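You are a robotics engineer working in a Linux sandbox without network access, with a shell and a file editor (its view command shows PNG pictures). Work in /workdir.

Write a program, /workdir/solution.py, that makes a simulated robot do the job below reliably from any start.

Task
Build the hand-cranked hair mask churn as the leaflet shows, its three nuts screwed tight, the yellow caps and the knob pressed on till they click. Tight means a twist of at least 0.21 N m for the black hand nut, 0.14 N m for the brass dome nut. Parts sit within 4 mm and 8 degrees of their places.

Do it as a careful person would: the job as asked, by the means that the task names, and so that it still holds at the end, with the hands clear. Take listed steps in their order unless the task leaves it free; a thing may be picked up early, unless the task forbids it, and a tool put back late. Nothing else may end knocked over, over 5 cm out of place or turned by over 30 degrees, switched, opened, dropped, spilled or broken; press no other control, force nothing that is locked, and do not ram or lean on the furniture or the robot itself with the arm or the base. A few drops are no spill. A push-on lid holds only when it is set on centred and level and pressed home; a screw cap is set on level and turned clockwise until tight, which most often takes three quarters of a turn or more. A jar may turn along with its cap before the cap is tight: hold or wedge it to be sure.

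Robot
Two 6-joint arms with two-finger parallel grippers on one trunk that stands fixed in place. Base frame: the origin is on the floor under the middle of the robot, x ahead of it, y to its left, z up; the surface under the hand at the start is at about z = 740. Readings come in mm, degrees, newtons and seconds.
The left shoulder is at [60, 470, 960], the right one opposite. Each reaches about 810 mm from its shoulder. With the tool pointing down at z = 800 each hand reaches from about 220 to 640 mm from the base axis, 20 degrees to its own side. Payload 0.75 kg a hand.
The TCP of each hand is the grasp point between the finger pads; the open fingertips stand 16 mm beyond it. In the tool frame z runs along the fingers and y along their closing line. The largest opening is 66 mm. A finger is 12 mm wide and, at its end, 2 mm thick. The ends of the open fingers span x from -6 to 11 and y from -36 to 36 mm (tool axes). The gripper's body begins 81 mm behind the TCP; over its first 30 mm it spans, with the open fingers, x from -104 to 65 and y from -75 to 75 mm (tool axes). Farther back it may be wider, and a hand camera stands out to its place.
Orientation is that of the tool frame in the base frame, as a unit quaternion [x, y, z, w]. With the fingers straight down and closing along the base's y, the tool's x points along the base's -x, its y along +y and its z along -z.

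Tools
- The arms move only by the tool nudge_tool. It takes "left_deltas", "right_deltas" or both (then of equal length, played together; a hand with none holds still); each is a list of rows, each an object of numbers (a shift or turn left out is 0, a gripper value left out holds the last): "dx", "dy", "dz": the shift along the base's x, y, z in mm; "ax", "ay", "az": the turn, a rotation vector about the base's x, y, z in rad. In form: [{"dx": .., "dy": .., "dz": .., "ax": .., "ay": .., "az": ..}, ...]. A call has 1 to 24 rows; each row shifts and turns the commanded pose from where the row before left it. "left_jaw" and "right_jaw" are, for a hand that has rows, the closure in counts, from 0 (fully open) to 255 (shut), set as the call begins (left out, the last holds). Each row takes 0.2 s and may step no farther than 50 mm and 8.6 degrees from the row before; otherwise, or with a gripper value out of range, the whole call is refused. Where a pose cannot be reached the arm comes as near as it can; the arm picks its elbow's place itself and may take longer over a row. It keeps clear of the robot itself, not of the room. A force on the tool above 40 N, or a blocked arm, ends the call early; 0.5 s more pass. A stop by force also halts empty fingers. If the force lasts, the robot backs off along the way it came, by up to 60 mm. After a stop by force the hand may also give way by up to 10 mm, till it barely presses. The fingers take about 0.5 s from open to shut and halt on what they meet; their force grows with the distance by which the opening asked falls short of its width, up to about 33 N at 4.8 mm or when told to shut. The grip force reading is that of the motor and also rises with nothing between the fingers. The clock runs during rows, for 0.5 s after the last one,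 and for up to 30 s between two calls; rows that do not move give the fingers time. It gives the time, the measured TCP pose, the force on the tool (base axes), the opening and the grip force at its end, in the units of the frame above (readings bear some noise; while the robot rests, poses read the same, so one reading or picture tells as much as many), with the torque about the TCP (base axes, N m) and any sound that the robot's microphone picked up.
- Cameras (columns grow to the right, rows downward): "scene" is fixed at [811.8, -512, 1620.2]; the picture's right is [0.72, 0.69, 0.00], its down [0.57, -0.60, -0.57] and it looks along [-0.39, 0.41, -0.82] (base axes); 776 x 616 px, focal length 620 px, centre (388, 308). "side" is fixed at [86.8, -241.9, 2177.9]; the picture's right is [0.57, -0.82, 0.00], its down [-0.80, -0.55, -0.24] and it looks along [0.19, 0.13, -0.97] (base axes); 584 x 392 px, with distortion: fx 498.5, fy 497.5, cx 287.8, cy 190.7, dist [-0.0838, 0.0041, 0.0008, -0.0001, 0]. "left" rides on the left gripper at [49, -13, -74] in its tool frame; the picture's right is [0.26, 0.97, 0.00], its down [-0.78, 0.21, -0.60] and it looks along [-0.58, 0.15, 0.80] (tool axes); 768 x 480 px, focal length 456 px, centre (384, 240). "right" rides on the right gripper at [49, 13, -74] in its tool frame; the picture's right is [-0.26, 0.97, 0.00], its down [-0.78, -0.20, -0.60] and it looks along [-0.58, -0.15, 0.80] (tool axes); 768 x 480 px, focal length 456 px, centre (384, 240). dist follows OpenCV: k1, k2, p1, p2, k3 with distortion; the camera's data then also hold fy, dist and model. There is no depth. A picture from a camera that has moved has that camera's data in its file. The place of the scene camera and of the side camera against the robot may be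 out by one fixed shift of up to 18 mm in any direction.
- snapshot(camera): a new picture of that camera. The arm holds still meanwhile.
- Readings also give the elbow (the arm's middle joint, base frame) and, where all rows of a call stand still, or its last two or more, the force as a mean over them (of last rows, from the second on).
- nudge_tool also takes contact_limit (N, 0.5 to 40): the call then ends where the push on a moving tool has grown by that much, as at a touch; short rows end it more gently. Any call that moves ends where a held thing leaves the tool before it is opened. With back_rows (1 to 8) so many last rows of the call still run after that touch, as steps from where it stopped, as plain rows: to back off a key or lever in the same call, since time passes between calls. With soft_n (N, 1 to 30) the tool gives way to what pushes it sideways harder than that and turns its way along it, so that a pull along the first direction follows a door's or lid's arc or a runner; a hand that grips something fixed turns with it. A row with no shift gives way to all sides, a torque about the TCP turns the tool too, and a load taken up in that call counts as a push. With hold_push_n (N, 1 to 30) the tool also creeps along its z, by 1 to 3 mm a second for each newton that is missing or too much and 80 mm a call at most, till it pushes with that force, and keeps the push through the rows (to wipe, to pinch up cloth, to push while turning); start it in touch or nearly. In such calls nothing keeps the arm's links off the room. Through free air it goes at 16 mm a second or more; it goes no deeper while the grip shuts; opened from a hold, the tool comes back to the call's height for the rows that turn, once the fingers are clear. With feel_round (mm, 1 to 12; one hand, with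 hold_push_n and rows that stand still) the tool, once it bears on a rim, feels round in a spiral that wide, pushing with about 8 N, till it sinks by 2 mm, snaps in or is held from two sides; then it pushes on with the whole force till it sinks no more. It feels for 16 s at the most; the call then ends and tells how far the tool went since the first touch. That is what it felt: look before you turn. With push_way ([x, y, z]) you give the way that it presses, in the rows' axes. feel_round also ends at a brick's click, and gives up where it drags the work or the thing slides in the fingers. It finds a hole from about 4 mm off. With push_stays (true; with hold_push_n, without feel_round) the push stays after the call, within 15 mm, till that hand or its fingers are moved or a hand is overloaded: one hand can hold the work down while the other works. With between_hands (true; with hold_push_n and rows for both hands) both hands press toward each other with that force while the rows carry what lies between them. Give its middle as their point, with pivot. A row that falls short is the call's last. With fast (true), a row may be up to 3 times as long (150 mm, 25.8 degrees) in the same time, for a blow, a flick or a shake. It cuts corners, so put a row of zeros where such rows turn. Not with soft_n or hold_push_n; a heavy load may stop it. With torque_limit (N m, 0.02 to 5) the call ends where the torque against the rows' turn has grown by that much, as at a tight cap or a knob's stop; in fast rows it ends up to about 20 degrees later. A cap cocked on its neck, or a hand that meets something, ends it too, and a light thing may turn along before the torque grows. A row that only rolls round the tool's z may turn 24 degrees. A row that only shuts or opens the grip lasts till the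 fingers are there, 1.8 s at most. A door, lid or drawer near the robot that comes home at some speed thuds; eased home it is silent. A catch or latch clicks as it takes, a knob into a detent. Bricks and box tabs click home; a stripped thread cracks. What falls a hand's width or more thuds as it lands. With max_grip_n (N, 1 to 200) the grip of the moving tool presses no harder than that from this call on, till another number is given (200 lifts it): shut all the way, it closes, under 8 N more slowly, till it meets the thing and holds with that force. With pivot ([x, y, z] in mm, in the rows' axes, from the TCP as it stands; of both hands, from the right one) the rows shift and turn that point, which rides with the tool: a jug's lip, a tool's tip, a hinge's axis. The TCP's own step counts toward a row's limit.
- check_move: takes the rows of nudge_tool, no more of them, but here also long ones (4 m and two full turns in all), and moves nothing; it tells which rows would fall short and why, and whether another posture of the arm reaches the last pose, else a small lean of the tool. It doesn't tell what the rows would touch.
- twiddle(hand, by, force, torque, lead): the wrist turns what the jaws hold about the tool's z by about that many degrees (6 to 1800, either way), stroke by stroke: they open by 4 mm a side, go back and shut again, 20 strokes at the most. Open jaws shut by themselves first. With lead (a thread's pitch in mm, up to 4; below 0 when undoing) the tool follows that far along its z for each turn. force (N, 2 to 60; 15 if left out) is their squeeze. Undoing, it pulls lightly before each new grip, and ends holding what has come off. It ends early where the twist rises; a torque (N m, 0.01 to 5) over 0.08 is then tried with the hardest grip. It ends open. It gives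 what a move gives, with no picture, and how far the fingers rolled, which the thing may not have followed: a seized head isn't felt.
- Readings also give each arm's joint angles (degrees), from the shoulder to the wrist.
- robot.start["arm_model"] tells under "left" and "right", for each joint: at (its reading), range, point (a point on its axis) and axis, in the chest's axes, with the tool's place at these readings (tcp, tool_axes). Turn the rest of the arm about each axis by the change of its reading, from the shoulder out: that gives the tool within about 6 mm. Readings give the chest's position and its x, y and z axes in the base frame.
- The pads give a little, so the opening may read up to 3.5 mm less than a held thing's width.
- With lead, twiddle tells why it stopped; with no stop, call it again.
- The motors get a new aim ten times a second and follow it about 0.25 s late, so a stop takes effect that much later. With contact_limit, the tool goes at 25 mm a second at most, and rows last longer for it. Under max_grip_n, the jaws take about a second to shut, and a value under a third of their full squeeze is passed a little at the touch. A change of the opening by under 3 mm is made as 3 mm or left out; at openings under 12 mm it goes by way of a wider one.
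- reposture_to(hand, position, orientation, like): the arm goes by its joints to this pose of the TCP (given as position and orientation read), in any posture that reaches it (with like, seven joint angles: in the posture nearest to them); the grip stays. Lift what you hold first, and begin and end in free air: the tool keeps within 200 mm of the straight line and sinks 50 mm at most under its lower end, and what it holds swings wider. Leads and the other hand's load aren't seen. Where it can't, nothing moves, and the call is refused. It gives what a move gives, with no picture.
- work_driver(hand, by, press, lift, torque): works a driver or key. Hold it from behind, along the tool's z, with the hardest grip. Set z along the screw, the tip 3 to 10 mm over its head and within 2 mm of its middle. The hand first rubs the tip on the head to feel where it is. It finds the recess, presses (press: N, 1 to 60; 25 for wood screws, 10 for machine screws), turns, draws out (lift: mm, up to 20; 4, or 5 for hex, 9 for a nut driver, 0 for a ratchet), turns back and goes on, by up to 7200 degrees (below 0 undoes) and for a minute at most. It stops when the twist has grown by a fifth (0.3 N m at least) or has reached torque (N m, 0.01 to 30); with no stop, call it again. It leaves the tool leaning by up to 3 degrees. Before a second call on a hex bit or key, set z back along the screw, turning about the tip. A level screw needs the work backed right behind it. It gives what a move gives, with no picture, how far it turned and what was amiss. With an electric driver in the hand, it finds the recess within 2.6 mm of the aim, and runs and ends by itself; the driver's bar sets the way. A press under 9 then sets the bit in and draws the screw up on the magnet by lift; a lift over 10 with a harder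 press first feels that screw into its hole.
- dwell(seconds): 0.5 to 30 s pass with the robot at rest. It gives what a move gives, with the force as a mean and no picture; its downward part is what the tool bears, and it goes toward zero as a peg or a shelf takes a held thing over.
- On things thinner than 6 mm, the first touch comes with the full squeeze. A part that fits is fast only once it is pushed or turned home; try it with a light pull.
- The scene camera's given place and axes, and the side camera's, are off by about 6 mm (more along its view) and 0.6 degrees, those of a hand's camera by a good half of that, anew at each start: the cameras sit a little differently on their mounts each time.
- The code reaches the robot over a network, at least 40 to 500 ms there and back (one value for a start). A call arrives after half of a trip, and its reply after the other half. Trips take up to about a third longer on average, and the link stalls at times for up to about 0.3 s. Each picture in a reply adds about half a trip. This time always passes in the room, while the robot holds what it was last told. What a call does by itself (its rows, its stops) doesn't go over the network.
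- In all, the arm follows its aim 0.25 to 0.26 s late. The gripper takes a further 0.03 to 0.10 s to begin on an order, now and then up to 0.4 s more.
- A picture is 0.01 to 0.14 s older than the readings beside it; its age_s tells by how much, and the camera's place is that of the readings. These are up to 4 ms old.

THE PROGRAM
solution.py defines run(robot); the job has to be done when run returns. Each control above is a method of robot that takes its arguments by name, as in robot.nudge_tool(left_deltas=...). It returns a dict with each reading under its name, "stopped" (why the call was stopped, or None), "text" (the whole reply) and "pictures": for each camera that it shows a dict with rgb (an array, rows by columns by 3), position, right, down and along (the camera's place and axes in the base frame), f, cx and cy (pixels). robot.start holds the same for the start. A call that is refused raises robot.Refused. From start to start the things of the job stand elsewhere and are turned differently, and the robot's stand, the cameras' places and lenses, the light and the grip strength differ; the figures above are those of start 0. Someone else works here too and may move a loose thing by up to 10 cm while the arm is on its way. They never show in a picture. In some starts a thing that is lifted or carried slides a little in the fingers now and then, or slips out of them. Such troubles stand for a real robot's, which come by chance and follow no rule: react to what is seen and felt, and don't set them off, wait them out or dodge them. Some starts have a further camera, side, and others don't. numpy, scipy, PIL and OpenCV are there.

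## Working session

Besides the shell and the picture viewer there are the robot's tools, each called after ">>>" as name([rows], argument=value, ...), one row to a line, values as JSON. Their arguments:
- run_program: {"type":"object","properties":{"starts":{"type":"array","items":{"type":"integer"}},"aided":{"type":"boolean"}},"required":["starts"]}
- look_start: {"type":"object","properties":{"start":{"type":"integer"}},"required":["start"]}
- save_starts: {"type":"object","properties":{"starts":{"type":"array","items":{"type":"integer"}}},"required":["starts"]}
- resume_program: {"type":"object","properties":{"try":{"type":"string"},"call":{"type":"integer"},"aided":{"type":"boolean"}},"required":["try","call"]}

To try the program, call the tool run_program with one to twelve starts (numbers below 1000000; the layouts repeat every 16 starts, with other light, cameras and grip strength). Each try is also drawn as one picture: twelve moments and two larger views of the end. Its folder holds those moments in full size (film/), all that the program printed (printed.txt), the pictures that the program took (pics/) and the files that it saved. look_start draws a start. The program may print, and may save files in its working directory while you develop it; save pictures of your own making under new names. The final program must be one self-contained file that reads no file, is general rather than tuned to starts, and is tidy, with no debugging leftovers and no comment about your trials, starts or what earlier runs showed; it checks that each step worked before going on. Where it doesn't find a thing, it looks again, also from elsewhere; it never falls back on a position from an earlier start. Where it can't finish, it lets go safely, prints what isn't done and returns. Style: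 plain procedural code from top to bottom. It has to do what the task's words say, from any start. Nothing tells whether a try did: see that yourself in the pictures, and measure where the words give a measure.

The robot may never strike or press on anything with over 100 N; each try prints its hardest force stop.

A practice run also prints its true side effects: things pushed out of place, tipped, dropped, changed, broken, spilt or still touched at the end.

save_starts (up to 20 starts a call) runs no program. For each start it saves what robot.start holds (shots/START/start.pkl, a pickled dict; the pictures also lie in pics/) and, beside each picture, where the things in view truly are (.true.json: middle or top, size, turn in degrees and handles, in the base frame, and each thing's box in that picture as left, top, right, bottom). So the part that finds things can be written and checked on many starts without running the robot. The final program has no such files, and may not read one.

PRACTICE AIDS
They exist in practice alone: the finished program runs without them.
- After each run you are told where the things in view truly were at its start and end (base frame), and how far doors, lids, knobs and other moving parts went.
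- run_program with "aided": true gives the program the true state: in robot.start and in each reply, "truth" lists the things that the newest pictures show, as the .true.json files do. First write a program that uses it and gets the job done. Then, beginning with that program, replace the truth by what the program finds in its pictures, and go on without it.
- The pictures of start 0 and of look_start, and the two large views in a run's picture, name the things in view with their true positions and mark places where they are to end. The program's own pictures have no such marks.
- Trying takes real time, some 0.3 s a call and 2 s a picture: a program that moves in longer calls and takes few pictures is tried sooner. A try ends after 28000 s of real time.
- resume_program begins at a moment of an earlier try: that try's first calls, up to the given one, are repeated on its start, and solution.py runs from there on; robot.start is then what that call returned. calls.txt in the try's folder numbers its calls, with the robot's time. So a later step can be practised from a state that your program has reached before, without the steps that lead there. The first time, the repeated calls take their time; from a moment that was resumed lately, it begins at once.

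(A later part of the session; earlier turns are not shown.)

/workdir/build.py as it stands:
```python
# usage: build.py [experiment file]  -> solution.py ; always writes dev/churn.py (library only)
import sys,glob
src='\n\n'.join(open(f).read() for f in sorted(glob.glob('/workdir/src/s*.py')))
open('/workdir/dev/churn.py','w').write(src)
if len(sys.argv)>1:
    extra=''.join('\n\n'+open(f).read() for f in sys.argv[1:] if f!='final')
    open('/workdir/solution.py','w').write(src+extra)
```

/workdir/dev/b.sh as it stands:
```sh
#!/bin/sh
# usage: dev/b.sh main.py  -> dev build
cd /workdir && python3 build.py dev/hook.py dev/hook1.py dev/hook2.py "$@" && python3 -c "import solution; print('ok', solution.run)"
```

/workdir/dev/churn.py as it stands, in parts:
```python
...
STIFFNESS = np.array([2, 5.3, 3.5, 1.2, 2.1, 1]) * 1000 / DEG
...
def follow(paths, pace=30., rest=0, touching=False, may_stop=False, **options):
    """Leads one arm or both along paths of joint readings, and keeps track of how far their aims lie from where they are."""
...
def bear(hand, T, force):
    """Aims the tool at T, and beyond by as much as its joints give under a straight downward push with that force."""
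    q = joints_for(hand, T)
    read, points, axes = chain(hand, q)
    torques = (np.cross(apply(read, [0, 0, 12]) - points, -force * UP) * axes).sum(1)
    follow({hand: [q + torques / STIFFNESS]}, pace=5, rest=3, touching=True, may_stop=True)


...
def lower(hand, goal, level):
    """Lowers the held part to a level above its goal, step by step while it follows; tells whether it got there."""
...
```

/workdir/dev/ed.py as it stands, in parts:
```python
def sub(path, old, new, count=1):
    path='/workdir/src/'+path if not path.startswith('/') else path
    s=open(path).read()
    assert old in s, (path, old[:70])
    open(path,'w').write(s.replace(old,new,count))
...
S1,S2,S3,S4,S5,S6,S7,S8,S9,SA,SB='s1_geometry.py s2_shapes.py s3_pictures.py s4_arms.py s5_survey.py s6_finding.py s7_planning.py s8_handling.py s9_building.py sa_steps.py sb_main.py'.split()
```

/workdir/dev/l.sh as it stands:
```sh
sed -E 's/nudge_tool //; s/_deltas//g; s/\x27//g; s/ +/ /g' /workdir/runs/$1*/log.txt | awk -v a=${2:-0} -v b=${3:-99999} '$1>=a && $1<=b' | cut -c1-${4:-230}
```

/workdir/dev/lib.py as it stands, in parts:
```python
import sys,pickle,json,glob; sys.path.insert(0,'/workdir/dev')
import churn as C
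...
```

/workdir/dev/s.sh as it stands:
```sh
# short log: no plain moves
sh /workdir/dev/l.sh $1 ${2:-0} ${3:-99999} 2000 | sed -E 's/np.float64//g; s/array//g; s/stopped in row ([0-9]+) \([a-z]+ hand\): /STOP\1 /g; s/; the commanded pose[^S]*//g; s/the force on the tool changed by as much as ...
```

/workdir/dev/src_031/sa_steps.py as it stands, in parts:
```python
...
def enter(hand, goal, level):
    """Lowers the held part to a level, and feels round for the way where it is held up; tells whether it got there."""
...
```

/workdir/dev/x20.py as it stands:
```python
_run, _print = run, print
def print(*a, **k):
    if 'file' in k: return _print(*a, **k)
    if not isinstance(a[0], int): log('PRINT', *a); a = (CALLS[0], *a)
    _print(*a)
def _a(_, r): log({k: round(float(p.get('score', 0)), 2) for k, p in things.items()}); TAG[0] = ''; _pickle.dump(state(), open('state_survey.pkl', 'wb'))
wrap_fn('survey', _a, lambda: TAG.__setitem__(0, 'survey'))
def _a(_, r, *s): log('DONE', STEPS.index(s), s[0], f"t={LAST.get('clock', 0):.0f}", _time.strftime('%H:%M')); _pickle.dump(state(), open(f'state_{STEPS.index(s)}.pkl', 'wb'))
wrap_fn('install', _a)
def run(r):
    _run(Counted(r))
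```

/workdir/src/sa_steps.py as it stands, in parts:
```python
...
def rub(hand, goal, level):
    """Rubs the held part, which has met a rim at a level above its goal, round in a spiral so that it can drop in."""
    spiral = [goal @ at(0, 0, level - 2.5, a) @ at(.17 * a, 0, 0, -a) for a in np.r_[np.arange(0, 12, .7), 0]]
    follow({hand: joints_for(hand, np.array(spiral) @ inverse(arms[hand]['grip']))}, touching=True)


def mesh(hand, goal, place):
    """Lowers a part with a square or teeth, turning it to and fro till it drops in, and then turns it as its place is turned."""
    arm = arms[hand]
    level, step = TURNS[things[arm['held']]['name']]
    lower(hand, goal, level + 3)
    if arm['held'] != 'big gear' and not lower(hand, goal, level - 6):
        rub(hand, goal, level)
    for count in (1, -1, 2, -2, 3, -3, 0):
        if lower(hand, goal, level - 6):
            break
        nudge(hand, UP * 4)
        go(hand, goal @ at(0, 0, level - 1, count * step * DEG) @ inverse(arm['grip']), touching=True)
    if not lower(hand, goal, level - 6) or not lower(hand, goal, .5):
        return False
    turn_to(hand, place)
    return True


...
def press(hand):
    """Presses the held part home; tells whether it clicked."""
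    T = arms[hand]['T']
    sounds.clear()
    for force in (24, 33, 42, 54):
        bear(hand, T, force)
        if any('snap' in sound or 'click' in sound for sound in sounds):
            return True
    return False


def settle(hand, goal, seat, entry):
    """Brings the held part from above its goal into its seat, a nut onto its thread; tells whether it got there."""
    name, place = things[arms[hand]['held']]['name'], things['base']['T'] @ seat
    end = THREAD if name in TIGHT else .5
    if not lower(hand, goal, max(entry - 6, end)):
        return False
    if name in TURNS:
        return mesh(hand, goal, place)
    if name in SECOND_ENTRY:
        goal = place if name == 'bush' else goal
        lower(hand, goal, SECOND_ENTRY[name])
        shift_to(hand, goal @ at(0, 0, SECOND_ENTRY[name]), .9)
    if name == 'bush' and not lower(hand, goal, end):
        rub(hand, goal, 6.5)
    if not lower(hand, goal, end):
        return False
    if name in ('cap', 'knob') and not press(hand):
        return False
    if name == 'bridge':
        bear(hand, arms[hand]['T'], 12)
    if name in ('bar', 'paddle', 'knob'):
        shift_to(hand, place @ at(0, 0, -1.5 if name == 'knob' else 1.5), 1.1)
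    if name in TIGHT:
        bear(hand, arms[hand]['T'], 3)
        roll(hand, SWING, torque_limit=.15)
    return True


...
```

```bash
cd /workdir && sh dev/s.sh 036_start17 722 935 190 | head -150
```

```text
722 lower 0.5 True [ 1.7 -0.1 0.3] [1.2 0.3 4.8]
727 churn True ((0.73), 856) [ 0.3 -0.1 -0.3] [ 0.1 -0.1 0.2] z -0.4
727 part gear True 0.9 [0. 2. 0.7] [-0. 0.2 -0.3] at [ 47. 0. 116.7] tool [ 3.7 3.3 53.3]
727 part gear True 0.86 [0.3 1.4 0. ] [-0.2 0. -0. ] at [ 46.4 -0.3 116. ] tool [ 4. 3.5 54. ]
727 verify gear 0.86 mine [ 46.5 -0.3 122. ] yaw 1.9 tilt 0.2 true [ 46. 0. 122.] yaw -179.0 tilt 0 z [116. 128.]
727 DONE 13 gear t=1525 12:23
727 plan cap [454.4 13.1] 2.4 [(right, (2.4), tilt, 30, ([454. , 18. , 876.6]))]
732 part cap True 0.95 [ 0. 0.2 -0.5] [0.1 0. 0. ] at [-351.3 49.2 0.2] tool [ 13.1 -10.9 39.2]
732 wrong way cap -0.08 1
736 {right: 1, max_grip_n: 200, right_jaw: 255} t=1553 r p=[ 406.4 -340.8 765.5] F=[-1.1 -0.4 3.4] w=16.8 g=33.6 
740 grip True ((0.98), 44) [-0. -0.2 0.5] [-0. 0.1 0.2]
740 churn True ((0.73), 306) [-0.3 -0.5 0.2] [ 0. 0.1 -0.3] z -0.2
740 part paddle True 0.57 [0.1 0.3 0. ] [-0.1 0.1 -0.5] at [ 4.7 0.1 34. ] tool [-47.4 10.8 152. ]
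743 hover 16 [-0.8 0.2 17.4]
744 grip True ((0.97), 44) [-0. -0.1 0.1] [ 0. -0.1 -0.2]
744 churn True ((0.66), 364) [0.2 0.4 0.2] [ 0. -0. 0.] z 0.0
744 aimed cap right [-0.5 -0.1 17.2] mine [ 5.2 0.2 153.2] yaw -137.7 tilt 0.2 true [-416. 134. 1.] yaw 86.0 tilt 90 z [-12. 14.] | host mine [ 4.8 -0. 85.5] yaw -92.8 tilt 0.2 true [ 5. 0. 
746 lower 2 True [-0.5 -0.3 1.6] [0.7 0. 2.5]
746 lower 0.5 True [-0.5 -0.3 1.6] [0.7 0. 2.5]
747 bear 24 [ 4.1 1.3 127.8] [ 6.1 7.6 27. ]
748 {right: 19} t=1585 r p=[453.5 18.3 899.6] F=[-2.9 -2.9 0.6] w=16.8 g=32.9 STOP17 the force on the tool passed its limit at 40 N (the readings are from after the stop)
748 bear 33 [ 3.6 0.5 128.9] [-2.9 -2.9 0.6]
749 {right: 22} t=1589 r p=[453.5 18.4 899.5] F=[-2.6 -2.4 1.3] w=16.8 g=32.8 STOP15 the force on the tool passed its limit at 41 N (the readings are from after the stop)
749 bear 42 [ 3.7 0.5 128.4] [-2.6 -2.4 1.3]
750 {right: 24} t=1592 r p=[453.2 18.5 899.5] F=[-1.5 -3.2 2. ] w=16.8 g=33.1 STOP15 the force on the tool passed its limit at 40 N (the readings are from after the stop)
750 bear 54 [ 4. 0.7 128.8] [-1.5 -3.2 2. ]
754 grip True ((0.99), 44) [-0.1 0. -0.1] [-0. -0.3 0.1]
754 churn True ((0.73), 316) [-0.5 -0.7 -0.3] [-0.1 -0. -0.1] z -0.3
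754 part paddle True 0.53 [-0.2 -0.2 -0. ] [ 0.1 -0.1 -0.3] at [ 4.5 0.3 34. ] tool [-47.6 13.8 152.8]
758 hover 16 [ 0.2 -0.1 13.9]
759 grip True ((0.99), 44) [-0.1 -0.1 0.1] [ 0. -0.2 -0. ]
759 churn True ((0.65), 360) [0.8 0.2 0. ] [ 0. -0. -0.1] z -0.3
759 aimed cap right [-0.2 -0.7 13.9] mine [ 4.1 0.8 149.9] yaw -138.0 tilt 0.3 true [-416. 134. 1.] yaw 86.0 tilt 90 z [-12. 14.] | host mine [ 4.5 0.2 85.5] yaw -93.0 tilt 0.1 true [ 5. 0. 
761 lower 2 True [-0.5 -1.1 2.8] [-0.4 -0.1 1.6]
762 lower 0.5 True [-0.6 -1.1 1. ] [1.6 3. 2.9]
763 bear 24 [ 3.2 1.6 128.1] [10.2 12.3 26.8]
764 {right: 19} t=1622 r p=[452.8 17.5 899.4] F=[-3.1 -2.5 1.4] w=16.8 g=33.0 STOP17 the force on the tool passed its limit at 40 N (the readings are from after the stop)
764 bear 33 [ 2.9 1.4 128.6] [-3.1 -2.5 1.4]
765 {right: 22} t=1625 r p=[453. 17.7 899.4] F=[-2.4 -2.7 0.8] w=16.8 g=32.8 STOP16 the force on the tool passed its limit at 40 N (the readings are from after the stop)
765 bear 42 [ 3.5 1.5 128.8] [-2.4 -2.7 0.8]
766 {right: 24} t=1629 r p=[453. 17.6 899.3] F=[-2. -2.3 1.5] w=16.8 g=33.3 STOP15 the force on the tool passed its limit at 41 N (the readings are from after the stop)
766 bear 54 [ 3.1 1.6 128.4] [-2. -2.3 1.5]
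770 grip True ((0.97), 42) [-0.1 0.2 -0.5] [-0. -0.7 0.1]
770 churn True ((0.71), 330) [-0.8 -0.5 0. ] [-0. -0. 0.] z -0.3
770 part paddle True 0.56 [ 0. -0.2 0. ] [ 0.1 0.1 -0.4] at [ 4.3 0.3 34. ] tool [-46.7 13.5 152.8]
772 hover 16 [-0.5 0.5 15.9]
773 grip True ((0.98), 42) [-0.1 -0. 0.2] [-0. -0.4 0.1]
773 churn True ((0.69), 361) [0.1 0.5 0.1] [-0. -0. 0.] z -0.1
773 aimed cap right [-0.2 0.2 15.7] mine [ 3.5 -0.8 151.7] yaw -138.5 tilt 0.5 true [-416. 134. 1.] yaw 86.0 tilt 90 z [-12. 14.] | host mine [ 4.2 0.1 85.5] yaw -93.4 tilt 0.2 true [ 4. 0. 
775 lower 2 True [0.8 0.5 2.6] [1. 1.4 2.1]
776 lower 0.5 True [ 0.9 0.4 -0. ] [-2.4 -3.5 2.1]
777 bear 24 [ 2.9 1.1 127.9] [ 2.7 3.5 26.5]
778 bear 33 [ 2.8 1.5 127.6] [ 8.8 10.8 36.9]
779 {right: 23} t=1657 r p=[452.6 17.3 898.1] F=[-2.9 -3.3 0.3] w=16.8 g=33.2 STOP18 the force on the tool passed its limit at 40 N (the readings are from after the stop)
779 bear 42 [ 2.7 1.5 127.9] [-2.9 -3.3 0.3]
784 churn True ((0.69), 499) [ 0.3 -0.8 -0.3] [-0.1 -0.1 -0.1] z -0.4
784 part cap True 0.93 [ 1.1 0.3 -0.9] [ 0. -0.2 0. ] at [ 5.3 -1.1 128.1] tool [ 35.6 -35.4 33.8]
784 part cap True 0.81 [ 0.3 -0.8 -0. ] [-0. 0. -0.] at [ 4.2 -0.4 129. ] tool [ 35.2 -34.2 32.8]
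784 verify cap 0.81 mine [ 4.2 -0.4 136. ] yaw -136.8 tilt 0.0 true [-415. 133. 1.] yaw 86.0 tilt 90 z [-12. 14.]
784 DONE 14 cap t=1663 12:31
784 plan cap 2 [454.3 11.6] 9.0 [(right, (2.1), tilt, 65, ([ 419., -366., 757.])), (right, (3.9), tilt, 50, ([454.6, 56.9, 876.5]))]
787 part cap 2 True 0.73 [-1. -0.1 -0.6] [ 1.8 0. -4. ] at [-422.7 128.6 -0.1] tool [-19.9 21.1 10.4]
787 wrong way cap 0 1
791 {right: 1, max_grip_n: 200, right_jaw: 255} t=1681 r p=[ 323.2 -389.7 755.9] F=[-3.3 -1. 3.5] w=16.8 g=33.0 
794 grip True ((0.81), 46) [ 0.2 0.1 -1.4] [ 0. -0.5 -0.1]
795 hover 9 [-5.7 7. 0.1]
798 lower -1 True [0.1 1.1 0.5] [-7.7 -2.4 16.4]
804 part cap 2 True 0.56 [-0.2 -0.2 0. ] [ 0. 1.4 -0.2] at [-377.4 29. 8.7] tool [-21.2 18.9 17. ]
804 wrong way cap 0 1
808 {right: 1, max_grip_n: 200, right_jaw: 255} t=1710 r p=[ 441.7 -363.9 759.8] F=[-6.8 -1.4 3.2] w=16.8 g=33.0 
812 grip True ((0.7), 53) [-0.9 0.1 0.3] [-0. 0.4 0.3]
812 churn True ((0.73), 388) [-0.2 0.6 -0.4] [0. 0.2 0.2] z -0.8
812 part paddle 2 True 0.5 [ 0.3 -0. -0. ] [-0.1 -0.2 0.5] at [44.8 -0.3 34. ] tool [-45.2 44.2 126.3]
816 hover 16 [-0.2 0.5 15.2]
817 grip True ((0.81), 53) [ 0.2 0.2 -0.3] [ 0. 0.2 -0. ]
817 churn True ((0.89), 126) [-0.5 0.3 -0.5] [-0. 0. 0.] z -1.3
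817 aimed cap 2 right [-0.4 0.3 15.7] mine [ 45.1 0.2 151.7] yaw -27.6 tilt 0.5 true [ 46. -1. 151.] yaw -25.0 tilt 178 z [143. 158.] | host mine [45. -0.3 85.5] yaw -87.8 tilt 0.2 true [46.
819 lower 2 False [ 1.5 -0.6 9.5] [-1.6 -0.4 5.5]
822 grip True ((0.74), 53) [-0.2 -0.2 0.2] [ 0. 0. -0.1]
822 churn True ((0.72), 389) [-0.9 -0.4 0.5] [ 0. 0. -0.] z -0.7
822 part paddle 2 True 0.52 [0.2 0.3 0. ] [-0.2 0.1 -0.4] at [45.2 -0.5 34. ] tool [-46.4 42.3 125.5]
825 hover 16 [ 0.1 0.6 15.7]
826 grip True ((0.8), 53) [-0. -0.1 0.1] [ 0. -0.1 -0.1]
826 churn True ((0.93), 120) [0.1 0.2 0.4] [ 0. -0. -0.] z -0.3
826 aimed cap 2 right [-0.1 0.4 15.2] mine [ 46. -0.3 151.2] yaw -28.1 tilt 0.3 true [ 46. 1. 151.] yaw -26.0 tilt 178 z [143. 158.] | host mine [45.5 -0.6 85.5] yaw -88.1 tilt 0.4 true [46.
828 lower 2 False [1.2 0.5 8.7] [-1.2 1.1 6.5]
832 grip True ((0.72), 53) [-0. 0.3 -0. ] [-0. -0.1 0.3]
832 churn True ((0.71), 381) [-0. -0.6 -0.1] [-0.1 0. 0.2] z -0.5
832 part paddle 2 True 0.5 [0.1 0.4 0. ] [0.2 0. 0.4] at [45.6 -0.5 34. ] tool [-44.9 45.2 125.5]
835 hover 16 [ 0.8 0.3 17.8]
836 grip True ((0.76), 53) [-0. -0.2 0.1] [ 0. -0.1 -0.4]
836 churn True ((0.92), 103) [0.2 0.2 0.4] [ 0. -0. -0.] z -0.0
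836 aimed cap 2 right [ 0.5 0.2 17.3] mine [ 47.6 -1.5 153.3] yaw -27.6 tilt 0.3 true [ 48. 0. 153.] yaw -25.0 tilt 178 z [145. 160.] | host mine [45.7 -0.7 85.5] yaw -87.8 tilt 0.2 true [46
838 lower 2 False [2.9 0.9 8.4] [-0.8 0.8 6.2]
842 grip True ((0.72), 53) [-0.1 0.2 0.1] [ 0. -0.1 -0.1]
842 churn True ((0.7), 365) [ 0. -0.1 -0.2] [0.1 0. 0.1] z -0.2
842 part paddle 2 True 0.58 [-1.8 0.9 -0. ] [ 0.1 -0.1 0.2] at [46.4 1.3 34. ] tool [-43.1 41.7 127.5]
845 hover 16 [-0.6 -0.7 16.1]
846 grip True ((0.81), 53) [ 0.1 -0.2 -0.1] [ 0. 0.1 -0.1]
846 churn True ((0.89), 124) [ 0.3 -0.3 -0.2] [-0. -0. -0.] z -0.4
846 aimed cap 2 right [-0.8 -0.4 16.3] mine [ 44.7 1.7 152.3] yaw -27.5 tilt 0.2 true [ 45. 3. 152.] yaw -25.0 tilt 178 z [144. 159.] | host mine [46.5 1.2 85.5] yaw -87.6 tilt 0.1 true [46.
848 lower 2 False [ 0.3 -0. 8.4] [-1.2 2.3 8.7]
852 grip True ((0.75), 53) [-0.1 -0.1 0.1] [-0. -0.1 0.4]
852 churn True ((0.71), 392) [-0.7 0. -0.4] [-0. 0. 0.] z -0.8
852 part paddle 2 True 0.52 [-0. -0.1 -0. ] [-0.1 -0. 0.6] at [46.3 1.3 34. ] tool [-47.5 45. 125.2]
855 hover 16 [ 0.3 -0.5 15.5]
856 grip True ((0.72), 53) [-0. 0.3 0.1] [ 0.1 -0.1 -0.7]
856 churn True ((0.88), 139) [ 0.1 -0.1 0.1] [-0. -0. -0.] z -0.8
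856 aimed cap 2 right [ 0.5 -0.2 15.4] mine [ 47.8 1.9 151.4] yaw -26.2 tilt 1.0 true [ 47. 3. 151.] yaw -24.0 tilt 178 z [144. 158.] | host mine [46.5 1.3 85.5] yaw -87.0 tilt 0.2 true [46.
858 lower 2 False [2.5 1.4 8.7] [-1.1 0. 6.2]
862 grip True ((0.79), 53) [-0.1 -0.1 0.2] [-0. -0.1 0.4]
862 churn True ((0.7), 397) [-0.3 0. -0.3] [ 0. 0. -0.] z -1.1
862 part paddle 2 True 0.52 [ 0.2 -0.3 -0. ] [-0. -0. -0.6] at [46.1 1.1 34. ] tool [-46.2 41.9 125.7]
866 hover 16 [-0.3 -0.5 15.9]
867 grip True ((0.82), 53) [ 0.2 -0.2 -0.3] [ 0. -0.1 0.1]
867 churn True ((0.9), 124) [0.3 0.2 0.6] [ 0. -0. -0.] z -0.5
868 hover 16 [ 0.2 0.1 16.1]
869 grip True ((0.76), 53) [ 0.1 -0.2 -0.1] [ 0. 0.1 -0.2]
869 churn True ((0.91), 121) [-0.1 0.1 -0. ] [-0. -0. 0.] z -0.6
869 aimed cap 2 right [-0.1 -0.1 16.2] mine [ 45.9 -0.1 152.2] yaw -27.1 tilt 0.4 true [ 46. 1. 152.] yaw -25.0 tilt 179 z [144. 159.] | host mine [46.3 1.1 85.5] yaw -87.6 tilt 0.2 true [46
871 lower 2 False [ 1.5 -1.2 8.7] [-0.7 0.7 5.5]
872 PRINT Trouble: the cap 2 does not go into its place.
876 grip True ((0.69), 53) [-0. 0.3 0. ] [-0. -0.4 0.4]
878 hover 9 [-0.5 0. 8.7]
879 lower -1 True [-0.2 -0.2 -0.1] [-1.7 -3.2 2.5]
884 plan cap 2 [452.5 11.9] 2.0 [(left, (2.0), tilt, 30, ([453.1, 57.1, 876.4]))]
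887 part cap 2 True 0.91 [ 1.2 -0.8 -0.3] [ 0. 0. -0.] at [-145.6 104.4 -0.2] tool [-16. 14.7 52. ]
887 wrong way cap 0.23 1
887 PRINT Trouble: the cap 2 lies the other way round.
891 plan cap 2 [452.5 11.9] 23.4 [(right, (13.1), tilt, 140, ([312., -7., 757.])), (left, (7.3), tilt, 50, ([453.1, 57.1, 876.4]))]
891 plan cap 2 [452.5 51.9] 23.3 [(right, (13.0), tilt, -130, ([312., -7., 757.])), (left, (7.3), tilt, 50, ([452.5, 96.9, 876.4]))]
891 plan cap 2 [476.5 -52.1] 23.0 [(right, (13.1), tilt, 140, ([312., -7., 757.])), (left, (6.9), tilt, 50, ([468.7, -7.8, 876.4]))]
894 part cap 2 True 0.71 [-1.2 1.1 -0.4] [-2.1 -2.7 -0. ] at [-144.5 105.6 13.4] tool [ -6. -7. -38.4]
894 wrong way cap -0.39 1
898 {right: 1, max_grip_n: 200, right_jaw: 255} t=1916 r p=[ 346.5 -115.8 760.6] F=[-2.9 -7.8 4. ] w=16.8 g=32.6 
903 grip True ((0.7), 90) [-1.1 -0.6 -1.7] [ 0.1 10.3 0.6]
904 hover 9 [-4.7 -7.9 0.2]
905 lower -1 True [-0.2 0.8 0.3] [-2.8 -3.7 3.1]
914 part cap 2 True 0.77 [ 1.4 5.4 -0.2] [-1.2 0. 0.2] at [-13.9 139.3 9.1] tool [ -9.4 -17.5 29.8]
914 wrong way cap 0 1
918 {left: 1, max_grip_n: 200, left_jaw: 255} t=1975 l p=[317.6 18. 760.7] F=[-1.9 2.2 3.2] w=16.8 g=33.1 
923 grip True ((0.97), 46) [-0.3 -0.2 0.3] [ 0.1 -0.8 -1. ]
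923 churn True ((0.65), 471) [2. 1.2 0.4] [ 0.1 -0.3 0.2] z -0.1
923 part paddle 2 True 0.44 [ 1.1 1.1 -0. ] [-0.1 0.2 -0.2] at [47.2 -0. 34. ] tool [-46.7 17.4 124.4]
925 hover 16 [ 0.7 0.1 16.5]
926 grip True ((0.82), 45) [-0. 0.2 -0. ] [ 0. -0.3 -0.2]
926 churn True ((0.62), 265) [ 0.4 -0.2 0.3] [ 0. -0. -0.1] z 0.1
926 aimed cap 2 left [ 0.8 -0.1 16.3] mine [ 47.7 0.3 152.3] yaw 107.5 tilt 0.8 true [ 49. 1. 152.] yaw 116.0 tilt 1 z [145. 160.] | host mine [47.4 -0.2 85.5] yaw -87.8 tilt 0.4 true [46. -
928 lower 2 True [1.2 0.4 0.7] [-3.5 1.1 1.2]
928 lower 0.5 True [1.2 0.4 0.7] [-3.5 1.1 1.2]
```

```bash
cd /workdir && for r in 036_start17 036_start19 033_start12 035_start4 034_start3; do echo == $r; a=$(grep -E "^[0-9]+ DONE 5 " runs/$r/log.txt | cut -d' ' -f1); b=$(grep -E "^[0-9]+ DONE 6 " runs/$r/log.txt | cut -d' ' -f1); [ -n "$a" ] && sh dev/s.sh $r $a ${b:-99999} 210 | grep -E "aimed|lower|watch|hover|plan|PRINT|shifted|verify|bear" | head -60; done
```

```text
== 036_start17
285 verify sleeve 0.85 mine [105. 0. 59.] yaw -104.9 tilt 0.0 true [105. 0. 59.] yaw -16.0 tilt 0 z [ 18. 100.]
285 plan bridge [454.9 -26.1] 7.9 [(left, (7.9), tilt, -40, ([455. , -26.1, 847.6]))]
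285 plan bridge [454.9 73.9] 1.4 [(left, (1.4), tilt, 5, ([454.9, 73.9, 847.6]))]
308 plan bridge [452.2 76.7] 3.0 [(left, (3.0), tilt, 0, ([452.3, 76.6, 847.4]))]
321 hover 45 [ 0.7 0.1 44.5]
324 watch [ 0.5 -0.1 0.5] [-0.2 -0.4 -0.1]
325 hover 45 [-0.2 -0.1 45.8]
328 watch [-0.7 -1.2 -0.1] [-0.1 0.2 -0.1]
329 hover 45 [ 0.8 0. 47. ]
332 watch [0.6 0.6 0.2] [ 0.1 -0.1 -0. ]
332 aimed bridge left [ 0.5 0.2 46.3] mine [ 0.5 0.3 181.8] yaw 0.0 tilt 0.2 true [ 0. 0. 182.] yaw 0.0 tilt 0 z [146. 217.] | host | cam [67.5 13.7 94.1]
335 lower 31 True [ 0.3 0.1 29.8] [ 0.3 -0.8 -1.5]
337 lower 24 True [-0.4 -0.3 23.3] [-0.2 -0.3 0.1]
337 shifted [-0.4 -0.3 -0.7]
339 lower 0.5 False [-0.9 -0.8 19.2] [-1.1 1.6 13.9]
347 hover 45 [ 0.5 -0.4 46.4]
350 watch [-0.3 -0.4 0.4] [-0.1 0.1 -0. ]
354 hover 45 [-0.3 0.1 46.5]
357 watch [ 0.2 -0.3 -0.3] [-0.1 -0. 0. ]
357 aimed bridge left [ 0. 0.4 46.2] mine [ -0. 0.3 181.7] yaw 0.1 tilt 0.1 true [ -1. -1. 182.] yaw 0.0 tilt 0 z [146. 218.] | host | cam [67.6 13.3 94.1]
359 lower 31 True [ 0.1 0.3 32.3] [ 0.4 -0.2 -0.7]
360 lower 24 True [-0.1 -0.1 25.1] [ 0. -0.1 -1. ]
360 shifted [-0.1 -0.1 1.1]
363 lower 0.5 True [1.2 0.4 0.7] [-0.9 0.8 -1.8]
369 verify bridge 0.8 mine [ -0. 0. 135.5] yaw -0.0 tilt 0.0 true [ 0. 0. 135.] yaw 0.0 tilt 0 z [100. 171.]
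369 plan nut 2 [451.7 77.2] 3.8 [(right, (0.4), tilt, 0, ([316., 0., 748.])), (left, (0.4), tilt, 0, ([452.4, 182.2, 855.9]))]
== 036_start19
314 verify sleeve 0.86 mine [105. 0. 59.] yaw 90.2 tilt 0.0 true [105. -1. 59.] yaw 177.0 tilt 0 z [ 18. 100.]
314 plan bridge [512.1 58.6] inf []
314 plan bridge [512.1 70.6] inf []
314 plan bridge [532.1 -77.4] 13.1 [(left, (5.5), tilt, 0, ([405.3, 9.4, 755.3])), (right, (4.6), tilt, 30, ([532.1, -77.4, 848. ]))]
342 plan bridge [530.8 -76.1] 13.6 [(left, (5.5), tilt, 0, ([405.3, 9.4, 755.3])), (right, (5.1), tilt, 30, ([530.9, -76.2, 848.3]))]
357 hover 9 [-0.4 -0.1 9.3]
359 lower -1 True [-0.2 0.2 0.1] [-2.1 3.3 5.8]
375 hover 45 [ 0.1 0.1 42.6]
379 watch [ 1.9 0.2 -0.2] [-0. -0.2 0.2]
383 hover 45 [-0.7 -0.1 46.4]
386 watch [-0.7 -0.2 -1.1] [-0.2 0.1 0.1]
386 aimed bridge right [-0.7 0.1 47.3] mine [ -0.4 -0.1 182.8] yaw -0.1 tilt 0.5 true [ 0.2 1. 183. ] yaw 1.0 tilt 1 z [146. 219.] | host | cam [ 63.2 -11. 54.6]
389 lower 31 True [-0.4 0.3 30.7] [-3.5 -2.7 -2.4]
390 lower 24 True [ 0.4 -0.6 22.1] [-9. -5.4 -3.2]
391 shifted [-0.1 -0.6 1.9]
394 lower 0.5 False [-1.8 1.5 12.2] [ 1.5 -1.9 14.2]
400 hover 45 [ 0.5 0.2 44.9]
403 watch [0.4 0.2 0.6] [ 0.1 -0.2 -0. ]
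408 hover 45 [-0.1 -0.2 43.8]
411 watch [-0.5 -0. -0.7] [-0. 0.1 0.1]
411 aimed bridge right [-0.1 0.1 44.4] mine [ -0.1 0.2 179.9] yaw -0.1 tilt 0.1 true [ 1. -0.2 180. ] yaw 1.0 tilt 0 z [144. 215.] | host | cam [ 66.7 -11. 48.5]
415 lower 31 True [ 0.2 -0.2 28.1] [-1.4 0.2 -0.6]
417 lower 24 True [ 0.3 -0.2 23.8] [ 0. -0.1 -0.8]
417 shifted [ 0.3 -0.2 -0.2]
421 lower 0.5 False [-1.3 1.2 9. ] [ 5.7 1.5 10.1]
428 hover 45 [ 0.1 -0.2 46. ]
431 watch [ 0.6 -0.6 0.9] [ 0. -0. -0.]
433 hover 45 [-0.1 -0.2 44.5]
436 watch [-0.4 0.4 -0.9] [ 0. 0.1 -0. ]
436 aimed bridge right [ 0.3 -0.1 44.9] mine [ 1.4 -0.1 180.4] yaw 0.3 tilt 0.2 true [ 3. -0.5 180. ] yaw 1.0 tilt 0 z [145. 216.] | host | cam [ 70.8 -10.4 40. ]
438 lower 31 True [ 1.3 -0.9 31.4] [-1.5 -1.8 -0.6]
439 lower 24 True [ 1.6 -1. 24.8] [ 1.4 0.5 -0.5]
444 shifted [-0.7 -1.7 -3.6]
449 lower 0.5 True [-0.9 -0. 2.9] [3.9 0.3 3.7]
456 verify bridge 0.84 mine [ 0. 0. 135.5] yaw -0.1 tilt 0.0 true [ -0.8 1.1 139. ] yaw 0.0 tilt 2 z [ 99. 178.]
456 plan nut [531.9 -76.8] 3.1 [(right, (3.1), tilt, 0, ([ 549. , -180.5, 856.6]))]
456 plan nut [527.9 -76.8] 2.0 [(right, (2.0), tilt, 0, ([ 536.4, -181.5, 856.7]))]
== 033_start12
294 verify sleeve 2 0.9 mine [105. 0. 59.] yaw -89.9 tilt 0.0 true [106. -0.9 59. ] yaw 1.0 tilt 0 z [ 18. 100.]
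294 plan bridge [465.7 -33.1] 4.6 [(left, (4.6), tilt, 35, ([465.7, -32.9, 847.3]))]
308 hover 45 [-0. 0.7 44.8]
311 watch [ 1. -1.3 1.5] [ 0.1 -0.2 -0.1]
313 hover 45 [ 0.3 -0.4 46.3]
316 watch [-0.6 0.2 -0.8] [ 0.1 0.3 -0. ]
316 aimed bridge left [ 0.6 -0.2 46.5] mine [ 0.7 0. 182. ] yaw 0.2 tilt 0.4 true [ -0. -1. 182.] yaw 0.0 tilt 0 z [146. 218.] | host | cam [102.6 14.2 48.2]
318 lower 31 True [ 0.3 -0.5 31.8] [ 1.9 -0.8 0.8]
321 lower 0.5 False [-2.9 -3.8 19.9] [-0.4 1.1 8.4]
324 hover 45 [-0.2 0.4 46.4]
327 watch [ 0.3 0.3 -1.1] [-0.2 0.1 0.1]
333 hover 45 [ 0.3 0.1 44.6]
336 watch [-0.1 0.1 0.6] [ 0.2 -0.1 -0.1]
336 aimed bridge left [ 0.7 -0.2 43.2] mine [ 0.6 -0.2 178.7] yaw -0.1 tilt 0.2 true [ -0. -1. 179.] yaw -1.0 tilt 0 z [143. 215.] | host | cam [103.2 13.4 47.1]
339 lower 31 True [ 1.5 -1. 29.7] [ 1.8 -1.7 -0.5]
343 lower 0.5 False [ 0.2 -1. 12.5] [-1.6 3.1 8.6]
347 hover 45 [-0.4 0.4 44.8]
350 watch [-0.5 -0.2 -0.2] [-0.1 0.1 -0. ]
350 aimed bridge left [-0.6 0.3 45.6] mine [ 2.5 0.3 181.1] yaw -0.2 tilt 3.0 true [ 2. -1. 180.] yaw -1.0 tilt 3 z [138. 222.] | host | cam [103.5 13.3 46.1]
353 lower 31 True [ 1.2 -0.6 31.2] [ 2. -0.9 0.8]
358 lower 0.5 False [-0.1 -0.3 4.3] [-8.1 6.4 2.7]
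361 hover 45 [-0.2 0.6 46.3]
364 watch [ 0.4 0.1 -0. ] [-0. -0.1 0. ]
369 hover 45 [-0.3 -0.8 46.9]
372 watch [-0.2 -0.1 -0.2] [-0. 0.1 -0. ]
372 aimed bridge left [-0.2 -0.7 46.9] mine [ -1.2 -0.6 182.4] yaw -0.0 tilt 0.3 true [ -1. -2. 181.] yaw -1.0 tilt 0 z [145. 218.] | host | cam [102.6 13.6 48.3]
374 lower 31 True [-0.3 0. 30.6] [-0.9 1.5 0.1]
376 lower 0.5 False [-1.3 -2.5 20.9] [ 2.1 -1.4 10.2]
384 hover 45 [ 0.4 -0.8 43.8]
387 watch [ 0.1 -0. 0.3] [ 0.1 -0.1 -0.1]
392 hover 45 [-0.4 0.1 45.4]
395 watch [0. 0.1 0.1] [-0.1 0. 0.1]
395 aimed bridge left [-0.5 0.1 44.6] mine [ -0.7 1.3 180.1] yaw -0.0 tilt 0.3 true [ -1. 0. 180.] yaw -1.0 tilt 0 z [144. 216.] | host | cam [102.8 13.5 47.8]
398 lower 31 True [ 0.2 1.5 30.5] [ 0.7 -1.7 0.3]
402 lower 0.5 True [1.1 1.8 0.9] [-2.5 4.4 -0.3]
408 verify bridge 0.88 mine [ -0. -0. 135.5] yaw 0.1 tilt 0.0 true [ 0. 0. 135.] yaw 0.0 tilt 0 z [100. 171.]
408 plan nut [465.4 -33.3] 6.1 [(right, (0.2), tilt, 10, ([324., 0., 748.])), (left, (2.9), tilt, 0, ([464.1, 71.7, 855.9]))]
408 plan nut [461.4 -5.3] 4.7 [(right, (0.2), tilt, 10, ([324., 0., 748.])), (left, (1.6), tilt, 0, ([461.2, 99.7, 855.9]))]
408 plan nut [453.4 -33.3] 5.0 [(right, (0.2), tilt, 10, ([324., 0., 748.])), (left, (1.8), tilt, 0, ([434.9, 70.1, 855.9]))]
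== 035_start4
280 verify sleeve 0.84 mine [105. 0. 59.] yaw -75.3 tilt 0.0 true [105. 0. 59.] yaw 13.0 tilt 0 z [ 18. 100.]
280 plan bridge [460.6 -37.2] 3.5 [(right, (3.5), tilt, 25, ([460.4, -37.4, 847.8]))]
294 hover 45 [ 0.4 0.1 45. ]
297 watch [1.5 0.2 1.9] [ 0.2 -0.2 0. ]
299 hover 45 [-0.1 0.3 47.6]
302 watch [-0.6 -0.5 -0.8] [-0.1 0.1 -0.1]
302 aimed bridge right [ 0.1 0.1 47.4] mine [ 0.1 0.3 182.9] yaw 0.1 tilt 0.3 true [ 1. 1. 184.] yaw 0.0 tilt 0 z [148. 220.] | host | cam [-90.9 15.3 62.9]
304 lower 31 True [-0.3 1.9 32.3] [ 0.9 0.7 -0.8]
305 lower 24 True [-1.1 2.5 25.4] [ 0.8 -0.1 -0.1]
309 shifted [-0.4 -0.3 2.1]
312 lower 0.5 True [ 0.4 -0.4 0.8] [-3.5 -2.9 -0.3]
318 verify bridge 0.86 mine [ -0. 0. 135.5] yaw -0.0 tilt 0.0 true [ 1. 0. 135.] yaw 0.0 tilt 0 z [100. 171.]
318 plan nut [461.8 -37.9] 6.7 [(right, (0.7), tilt, 0, ([322., 0., 748.])), (left, (2.9), tilt, 0, ([462.7, 67.2, 855.9]))]
318 plan nut [461.8 -5.9] 4.7 [(right, (0.7), tilt, 0, ([322., 0., 748.])), (left, (1.1), tilt, 0, ([461.7, 99.1, 856. ]))]
318 plan nut [477.8 -89.9] inf []
== 034_start3
```

```bash
cd /workdir && cat dev/ed.py && cat > /tmp/e.py <<'EOF'
import sys; sys.path.insert(0,'/workdir/dev')
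from ed import *
sub(S4, "follow({hand: [q + torques / STIFFNESS]}, pace=5, rest=3, touching=True, may_stop=True)", "follow({hand: [q + torques / STIFFNESS]}, pace=max(5, force / 3), rest=3, touching=True, may_stop=True)")
sub(SA, "for force in (24, 33, 42, 54):", "for force in (24, 33, 48, 62):")
sub(SA, '''def mesh(hand, goal, place):''', '''def enter(hand, goal, rim, level):
    """Lowers the held part past a rim to a level, and rubs it round if it stays on that rim; tells whether it got there."""
    if not lower(hand, goal, level):
        rub(hand, goal, rim)
    return lower(hand, goal, level)


def mesh(hand, goal, place):''')
sub(SA, '''    if arm['held'] != 'big gear' and not lower(hand, goal, level - 6):
        rub(hand, goal, level)
''', '''    if arm['held'] != 'big gear':
        enter(hand, goal, level, level - 6)
''')
sub(SA, '''    if not lower(hand, goal, max(entry - 6, end)):
        return False
''', '''    if not enter(hand, goal, entry, max(entry - 6, end)):
        return False
''')
sub(SA, '''    if name == 'bush' and not lower(hand, goal, end):
        rub(hand, goal, 6.5)
    if not lower(hand, goal, end):
        return False
''', '''    if name == 'bridge':
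        rub(hand, goal, 20)
    if not (enter(hand, goal, 6.5, end) if name == 'bush' else lower(hand, goal, end)):
        return False
''')
EOF
python3 /tmp/e.py && sed -n '/^def rub/,/^def clearance/p' src/sa_steps.py
```

```text
def sub(path, old, new, count=1):
    path='/workdir/src/'+path if not path.startswith('/') else path
    s=open(path).read()
    assert old in s, (path, old[:70])
    open(path,'w').write(s.replace(old,new,count))
def cut(path, start, end, new):
    path='/workdir/src/'+path if not path.startswith('/') else path
    s=open(path).read()
    i=s.index(start); j=s.index(end,i) if end else len(s)
    open(path,'w').write(s[:i]+new+s[j:])
S1,S2,S3,S4,S5,S6,S7,S8,S9,SA,SB='s1_geometry.py s2_shapes.py s3_pictures.py s4_arms.py s5_survey.py s6_finding.py s7_planning.py s8_handling.py s9_building.py sa_steps.py sb_main.py'.split()
def rub(hand, goal, level):
    """Rubs the held part, which has met a rim at a level above its goal, round in a spiral so that it can drop in."""
    spiral = [goal @ at(0, 0, level - 2.5, a) @ at(.17 * a, 0, 0, -a) for a in np.r_[np.arange(0, 12, .7), 0]]
    follow({hand: joints_for(hand, np.array(spiral) @ inverse(arms[hand]['grip']))}, touching=True)


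def enter(hand, goal, rim, level):
    """Lowers the held part past a rim to a level, and rubs it round if it stays on that rim; tells whether it got there."""
    if not lower(hand, goal, level):
        rub(hand, goal, rim)
    return lower(hand, goal, level)


def mesh(hand, goal, place):
    """Lowers a part with a square or teeth, turning it to and fro till it drops in, and then turns it as its place is turned."""
    arm = arms[hand]
    level, step = TURNS[things[arm['held']]['name']]
    lower(hand, goal, level + 3)
    if arm['held'] != 'big gear':
        enter(hand, goal, level, level - 6)
    for count in (1, -1, 2, -2, 3, -3, 0):
        if lower(hand, goal, level - 6):
            break
        nudge(hand, UP * 4)
        go(hand, goal @ at(0, 0, level - 1, count * step * DEG) @ inverse(arm['grip']), touching=True)
    if not lower(hand, goal, level - 6) or not lower(hand, goal, .5):
        return False
    turn_to(hand, place)
    return True


def turn_to(hand, place):
    """Turns the held part about its axis, with the gears that it drives, as its place is turned."""
    askew = wrap(heading(place) - heading(held_pose(hand)))
    if abs(askew) > 3 * DEG:
        go(hand, held_pose(hand) @ at(0, 0, 0, askew) @ inverse(arms[hand]['grip']), touching=True)


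def press(hand):
    """Presses the held part home; tells whether it clicked."""
    T = arms[hand]['T']
    sounds.clear()
    for force in (24, 33, 48, 62):
        bear(hand, T, force)
        if any('snap' in sound or 'click' in sound for sound in sounds):
            return True
    return False


def settle(hand, goal, seat, entry):
    """Brings the held part from above its goal into its seat, a nut onto its thread; tells whether it got there."""
    name, place = things[arms[hand]['held']]['name'], things['base']['T'] @ seat
    end = THREAD if name in TIGHT else .5
    if not enter(hand, goal, entry, max(entry - 6, end)):
        return False
    if name in TURNS:
        return mesh(hand, goal, place)
    if name in SECOND_ENTRY:
        goal = place if name == 'bush' else goal
        lower(hand, goal, SECOND_ENTRY[name])
        shift_to(hand, goal @ at(0, 0, SECOND_ENTRY[name]), .9)
    if name == 'bridge':
        rub(hand, goal, 20)
    if not (enter(hand, goal, 6.5, end) if name == 'bush' else lower(hand, goal, end)):
        return False
    if name in ('cap', 'knob') and not press(hand):
        return False
    if name == 'bridge':
        bear(hand, arms[hand]['T'], 12)
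    if name in ('bar', 'paddle', 'knob'):
        shift_to(hand, place @ at(0, 0, -1.5 if name == 'knob' else 1.5), 1.1)
    if name in TIGHT:
        bear(hand, arms[hand]['T'], 3)
        roll(hand, SWING, torque_limit=.15)
    return True


def clearance(key, seat):
```

```bash
cd /workdir && export OMP_NUM_THREADS=1 && sh dev/b.sh dev/x20.py && cat dev/t_find.py | head -60
```

```text
ok <function run at 0x7fef37303880>
from lib import *
import time
def whole(r,verbose=True):
    t0=time.time(); V=load_survey(r); things.clear()
    for h in SIDE: measure_cast(h,[v for v in V if v['hand']==h])
    things['mat']=mat=find_mat(V)
    for names in (['base','bridge'],['pot','bar','big gear','sleeve']):
        find_all(V,names); calibrate(V,[p for p in things.values() if lean(p['T'])<.02],(6,5,4,3,2,2,1.5))
    find_all(V,['knob','bush','cap','dome nut','nut','gear']); find_all(V,['crank','paddle','collar'])
    TR=truth(start_of(r)); s=''
    for n,k in KINDS.items():
        F=of_kind(n)
        if n=='mat': continue
        if len(F)<k['count']: s+=f' MISSING {n}'
        for f in F:
            if f['score']<.55 or verbose: s+=f" [{n} {f['score']:.2f} t{lean(f['T'])/DEG:.0f}]"
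        for x in TR:
            if NAME[x['name']]==n and F:
                f=min(F,key=lambda f:norm(middle(f)-x['centre'])); d=middle(f)-x['centre']
                if n=='base': off=d
                ye=wrap(heading(f['T'])/DEG-x['yaw']-180*(n in('base','bridge')),k['period']) if k['period'] and x['tilt']<40 else 0
                if norm(d-off)>4 or abs(lean(f['T'])/DEG-x['tilt'])>5 or abs(ye)>4: s+=f" BAD {n} {(d-off).round(0)} t{lean(f['T'])/DEG:.0f}/{x['tilt']} y{ye:.0f}"
    print(start_of(r),round(time.time()-t0),s,flush=True)
    pickle.dump({k:(p['name'],p['T']) for k,p in things.items()},open(r+'/found.pkl','wb'))
    pickle.dump({h:{k:arms[h][k] for k in('errors','mount','cast')} for h in SIDE},open(r+'/cal.pkl','wb'))
    return V
if __name__=='__main__':
    for i in sys.argv[1:]: V=whole(surveys()[int(i)],len(sys.argv)==2)
    grid([draw(V[j],list(things.values())) for j in (1,8,11,18)],2)
```

```bash
cd /workdir/dev && export OMP_NUM_THREADS=1 && (nohup nice -n 19 python3 t_find.py 0 1 2 3 4 5 6 7 8 9 10 11 12 13 14 15 > /tmp/t_find.txt 2>&1 &) ; sleep 1; echo started
```

```text
started
```

>>> run_program(starts=[23,29], aided=true)

```text
start 23: the program crashed; ended at 2298 s after 1166 calls; force stops 0; side effects: none; picture: runs/037_start23/film.png
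truly, at the start (base frame, mm): churn base middle [565.0, -44.0, 808.0], turned -109.0 degrees; enamel pot middle [600.0, 182.0, 783.0], turned -90.0 degrees; pivot bar middle [646.0, 337.0, 768.0], turned -80.0 degrees; wire paddle middle [404.0, 156.0, 800.0], turned -180.0 degrees; black sleeve middle [458.0, 310.0, 789.0], turned -90.0 degrees; brass bush middle [339.0, -53.0, 751.0], turned 87.0 degrees; small gear middle [664.0, -398.0, 754.0], turned 127.0 degrees; wire paddle middle [523.0, 385.0, 792.0], turned 37.0 degrees; black sleeve middle [393.0, 310.0, 789.0], turned -90.0 degrees; brass bush middle [360.0, 266.0, 755.0], turned -37.0 degrees; small gear middle [532.0, -419.0, 754.0], turned 94.0 degrees; green bridge middle [403.0, -40.0, 791.0], turned -90.0 degrees; steel collar middle [344.0, -210.0, 750.0], turned 116.0 degrees; big gear middle [608.0, -245.0, 770.0], turned -90.0 degrees; crank arm middle [453.0, -245.0, 761.0], turned -90.0 degrees; yellow shaft cap middle [435.0, -389.0, 755.0], turned -32.0 degrees
truly, at the end (base frame, mm): churn base middle [504.0, -124.0, 808.0], turned -90.0 degrees; enamel pot middle [504.0, -100.0, 801.0], turned -130.0 degrees; pivot bar middle [504.0, -100.0, 790.0], turned -92.0 degrees; wire paddle middle [504.0, -119.0, 834.0], turned 88.0 degrees; black sleeve middle [503.0, -229.0, 807.0], turned -148.0 degrees; brass bush middle [504.0, -120.0, 856.0], turned -109.0 degrees; small gear middle [504.0, -120.0, 870.0], turned 179.0 degrees; wire paddle middle [505.0, -80.0, 834.0], turned 3.0 degrees; black sleeve middle [504.0, -19.0, 807.0], turned -104.0 degrees; brass bush middle [504.0, -80.0, 856.0], turned 32.0 degrees; small gear middle [504.0, -80.0, 870.0], turned 91.0 degrees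; green bridge middle [504.0, -124.0, 883.0], turned -90.0 degrees; steel collar middle [504.0, -169.0, 860.0], turned -42.0 degrees; big gear middle [504.0, -169.0, 886.0], turned 90.0 degrees; crank arm middle [484.0, -169.0, 911.0], turned 179.0 degrees; yellow shaft cap middle [505.0, -80.0, 883.0], turned 105.0 degrees
734 Trouble: the bush is not where it was.
758 found bush 0.68 [329.8 -57.  750.9] tilt 52 was [333.3 -56.8 750.6]
888 Trouble: the cap is not between the fingers.
903 found cap 0.76 [ 596.9 -361.2  754.6] tilt 0 was [ 543.8 -324.1  753.8]
Traceback (most recent call last):
  File "solution.py", line 2189, in run
    _run(Counted(r))
    ~~~~^^^^^^^^^^^^
  File "solution.py", line 2049, in run
    persist(install, *left[0])
    ~~~~~~~^^^^^^^^^^^^^^^^^^^
  File "solution.py", line 2033, in persist
    return action(*arguments)
  File "solution.py", line 2133, in g
    s = before(*a, **k); r = f(*a, **k); after(s, r, *a, **k); return r
                             ~^^^^^^^^^
  File "solution.py", line 1982, in install
    hand, key, seat = started[0] if started else put_on(name, seat, host, entry)
                                                 ~~~~~~^^^^^^^^^^^^^^^^^^^^^^^^^
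  File "solution.py", line 1966, in put_on
    hand, seat = fetch(name, seat, entry + 25)
                 ~~~~~^^^^^^^^^^^^^^^^^^^^^^^^
  File "solution.py", line 1768, in fetch
    check_ends(key)
    ~~~~~~~~~~^^^^^
  File "solution.py", line 1431, in check_ends
    for view in views_of(hand, [(point, yaw)] * (abs(reversal) < .12), 170):
                               ~~~~~~~~~~~~~~~^~~~~~~~~~~~~~~~~~~~~~~
TypeError: can't multiply sequence by non-int of type 'numpy.bool'

start 29: the program crashed; ended at 1758 s after 880 calls; force stops 0; side effects: none; picture: runs/037_start29/film.png
truly, at the start (base frame, mm): churn base middle [562.0, 29.0, 808.0], turned 92.0 degrees; enamel pot middle [550.0, 232.0, 783.0], turned -90.0 degrees; pivot bar middle [556.0, 377.0, 768.0], turned 86.0 degrees; wire paddle middle [389.0, 205.0, 800.0], turned 52.0 degrees; black sleeve middle [408.0, 360.0, 789.0], turned -90.0 degrees; brass bush middle [286.0, 106.0, 751.0], turned -113.0 degrees; small gear middle [492.0, -401.0, 752.0], turned 164.0 degrees; wire paddle middle [615.0, 368.0, 800.0], turned 95.0 degrees; black sleeve middle [343.0, 360.0, 789.0], turned -90.0 degrees; brass bush middle [492.0, 442.0, 748.0], turned 50.0 degrees; small gear middle [327.0, -319.0, 754.0], turned -85.0 degrees; green bridge middle [353.0, 10.0, 791.0], turned -90.0 degrees; steel collar middle [452.0, -191.0, 752.0], turned -72.0 degrees; big gear middle [559.0, -241.0, 770.0], turned 87.0 degrees; crank arm middle [399.0, -215.0, 761.0], turned 102.0 degrees; yellow shaft cap middle [617.0, -367.0, 755.0], turned 111.0 degrees
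truly, at the end (base frame, mm): churn base middle [458.0, 0.0, 808.0], turned 90.0 degrees; enamel pot middle [458.0, -24.0, 801.0], turned -104.0 degrees; pivot bar middle [458.0, -24.0, 790.0], turned 90.0 degrees; wire paddle middle [458.0, -44.0, 834.0], turned 90.0 degrees; black sleeve middle [458.0, 106.0, 807.0], turned -120.0 degrees; brass bush middle [458.0, -44.0, 856.0], turned 177.0 degrees; small gear middle [458.0, -5.0, 870.0], turned 0.0 degrees; wire paddle middle [458.0, -5.0, 834.0], turned 92.0 degrees; black sleeve middle [458.0, -105.0, 807.0], turned -149.0 degrees; brass bush middle [458.0, -5.0, 856.0], turned 54.0 degrees; small gear middle [458.0, -45.0, 870.0], turned 87.0 degrees; green bridge middle [457.0, 0.0, 883.0], turned 90.0 degrees; steel collar middle [457.0, 44.0, 860.0], turned -119.0 degrees; big gear middle [559.0, -241.0, 770.0], turned 87.0 degrees; crank arm middle [399.0, -215.0, 761.0], turned 102.0 degrees; yellow shaft cap middle [617.0, -367.0, 755.0], turned 111.0 degrees
Traceback (most recent call last):
  File "solution.py", line 2189, in run
    _run(Counted(r))
    ~~~~^^^^^^^^^^^^
  File "solution.py", line 2049, in run
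    persist(install, *left[0])
    ~~~~~~~^^^^^^^^^^^^^^^^^^^
  File "solution.py", line 2033, in persist
    return action(*arguments)
  File "solution.py", line 2133, in g
    s = before(*a, **k); r = f(*a, **k); after(s, r, *a, **k); return r
                             ~^^^^^^^^^
  File "solution.py", line 1982, in install
    hand, key, seat = started[0] if started else put_on(name, seat, host, entry)
                                                 ~~~~~~^^^^^^^^^^^^^^^^^^^^^^^^^
  File "solution.py", line 1966, in put_on
    hand, seat = fetch(name, seat, entry + 25)
                 ~~~~~^^^^^^^^^^^^^^^^^^^^^^^^
  File "solution.py", line 1768, in fetch
    check_ends(key)
    ~~~~~~~~~~^^^^^
  File "solution.py", line 1431, in check_ends
    for view in views_of(hand, [(point, yaw)] * (abs(reversal) < .12), 170):
                               ~~~~~~~~~~~~~~~^~~~~~~~~~~~~~~~~~~~~~~
TypeError: can't multiply sequence by non-int of type 'numpy.bool'
```

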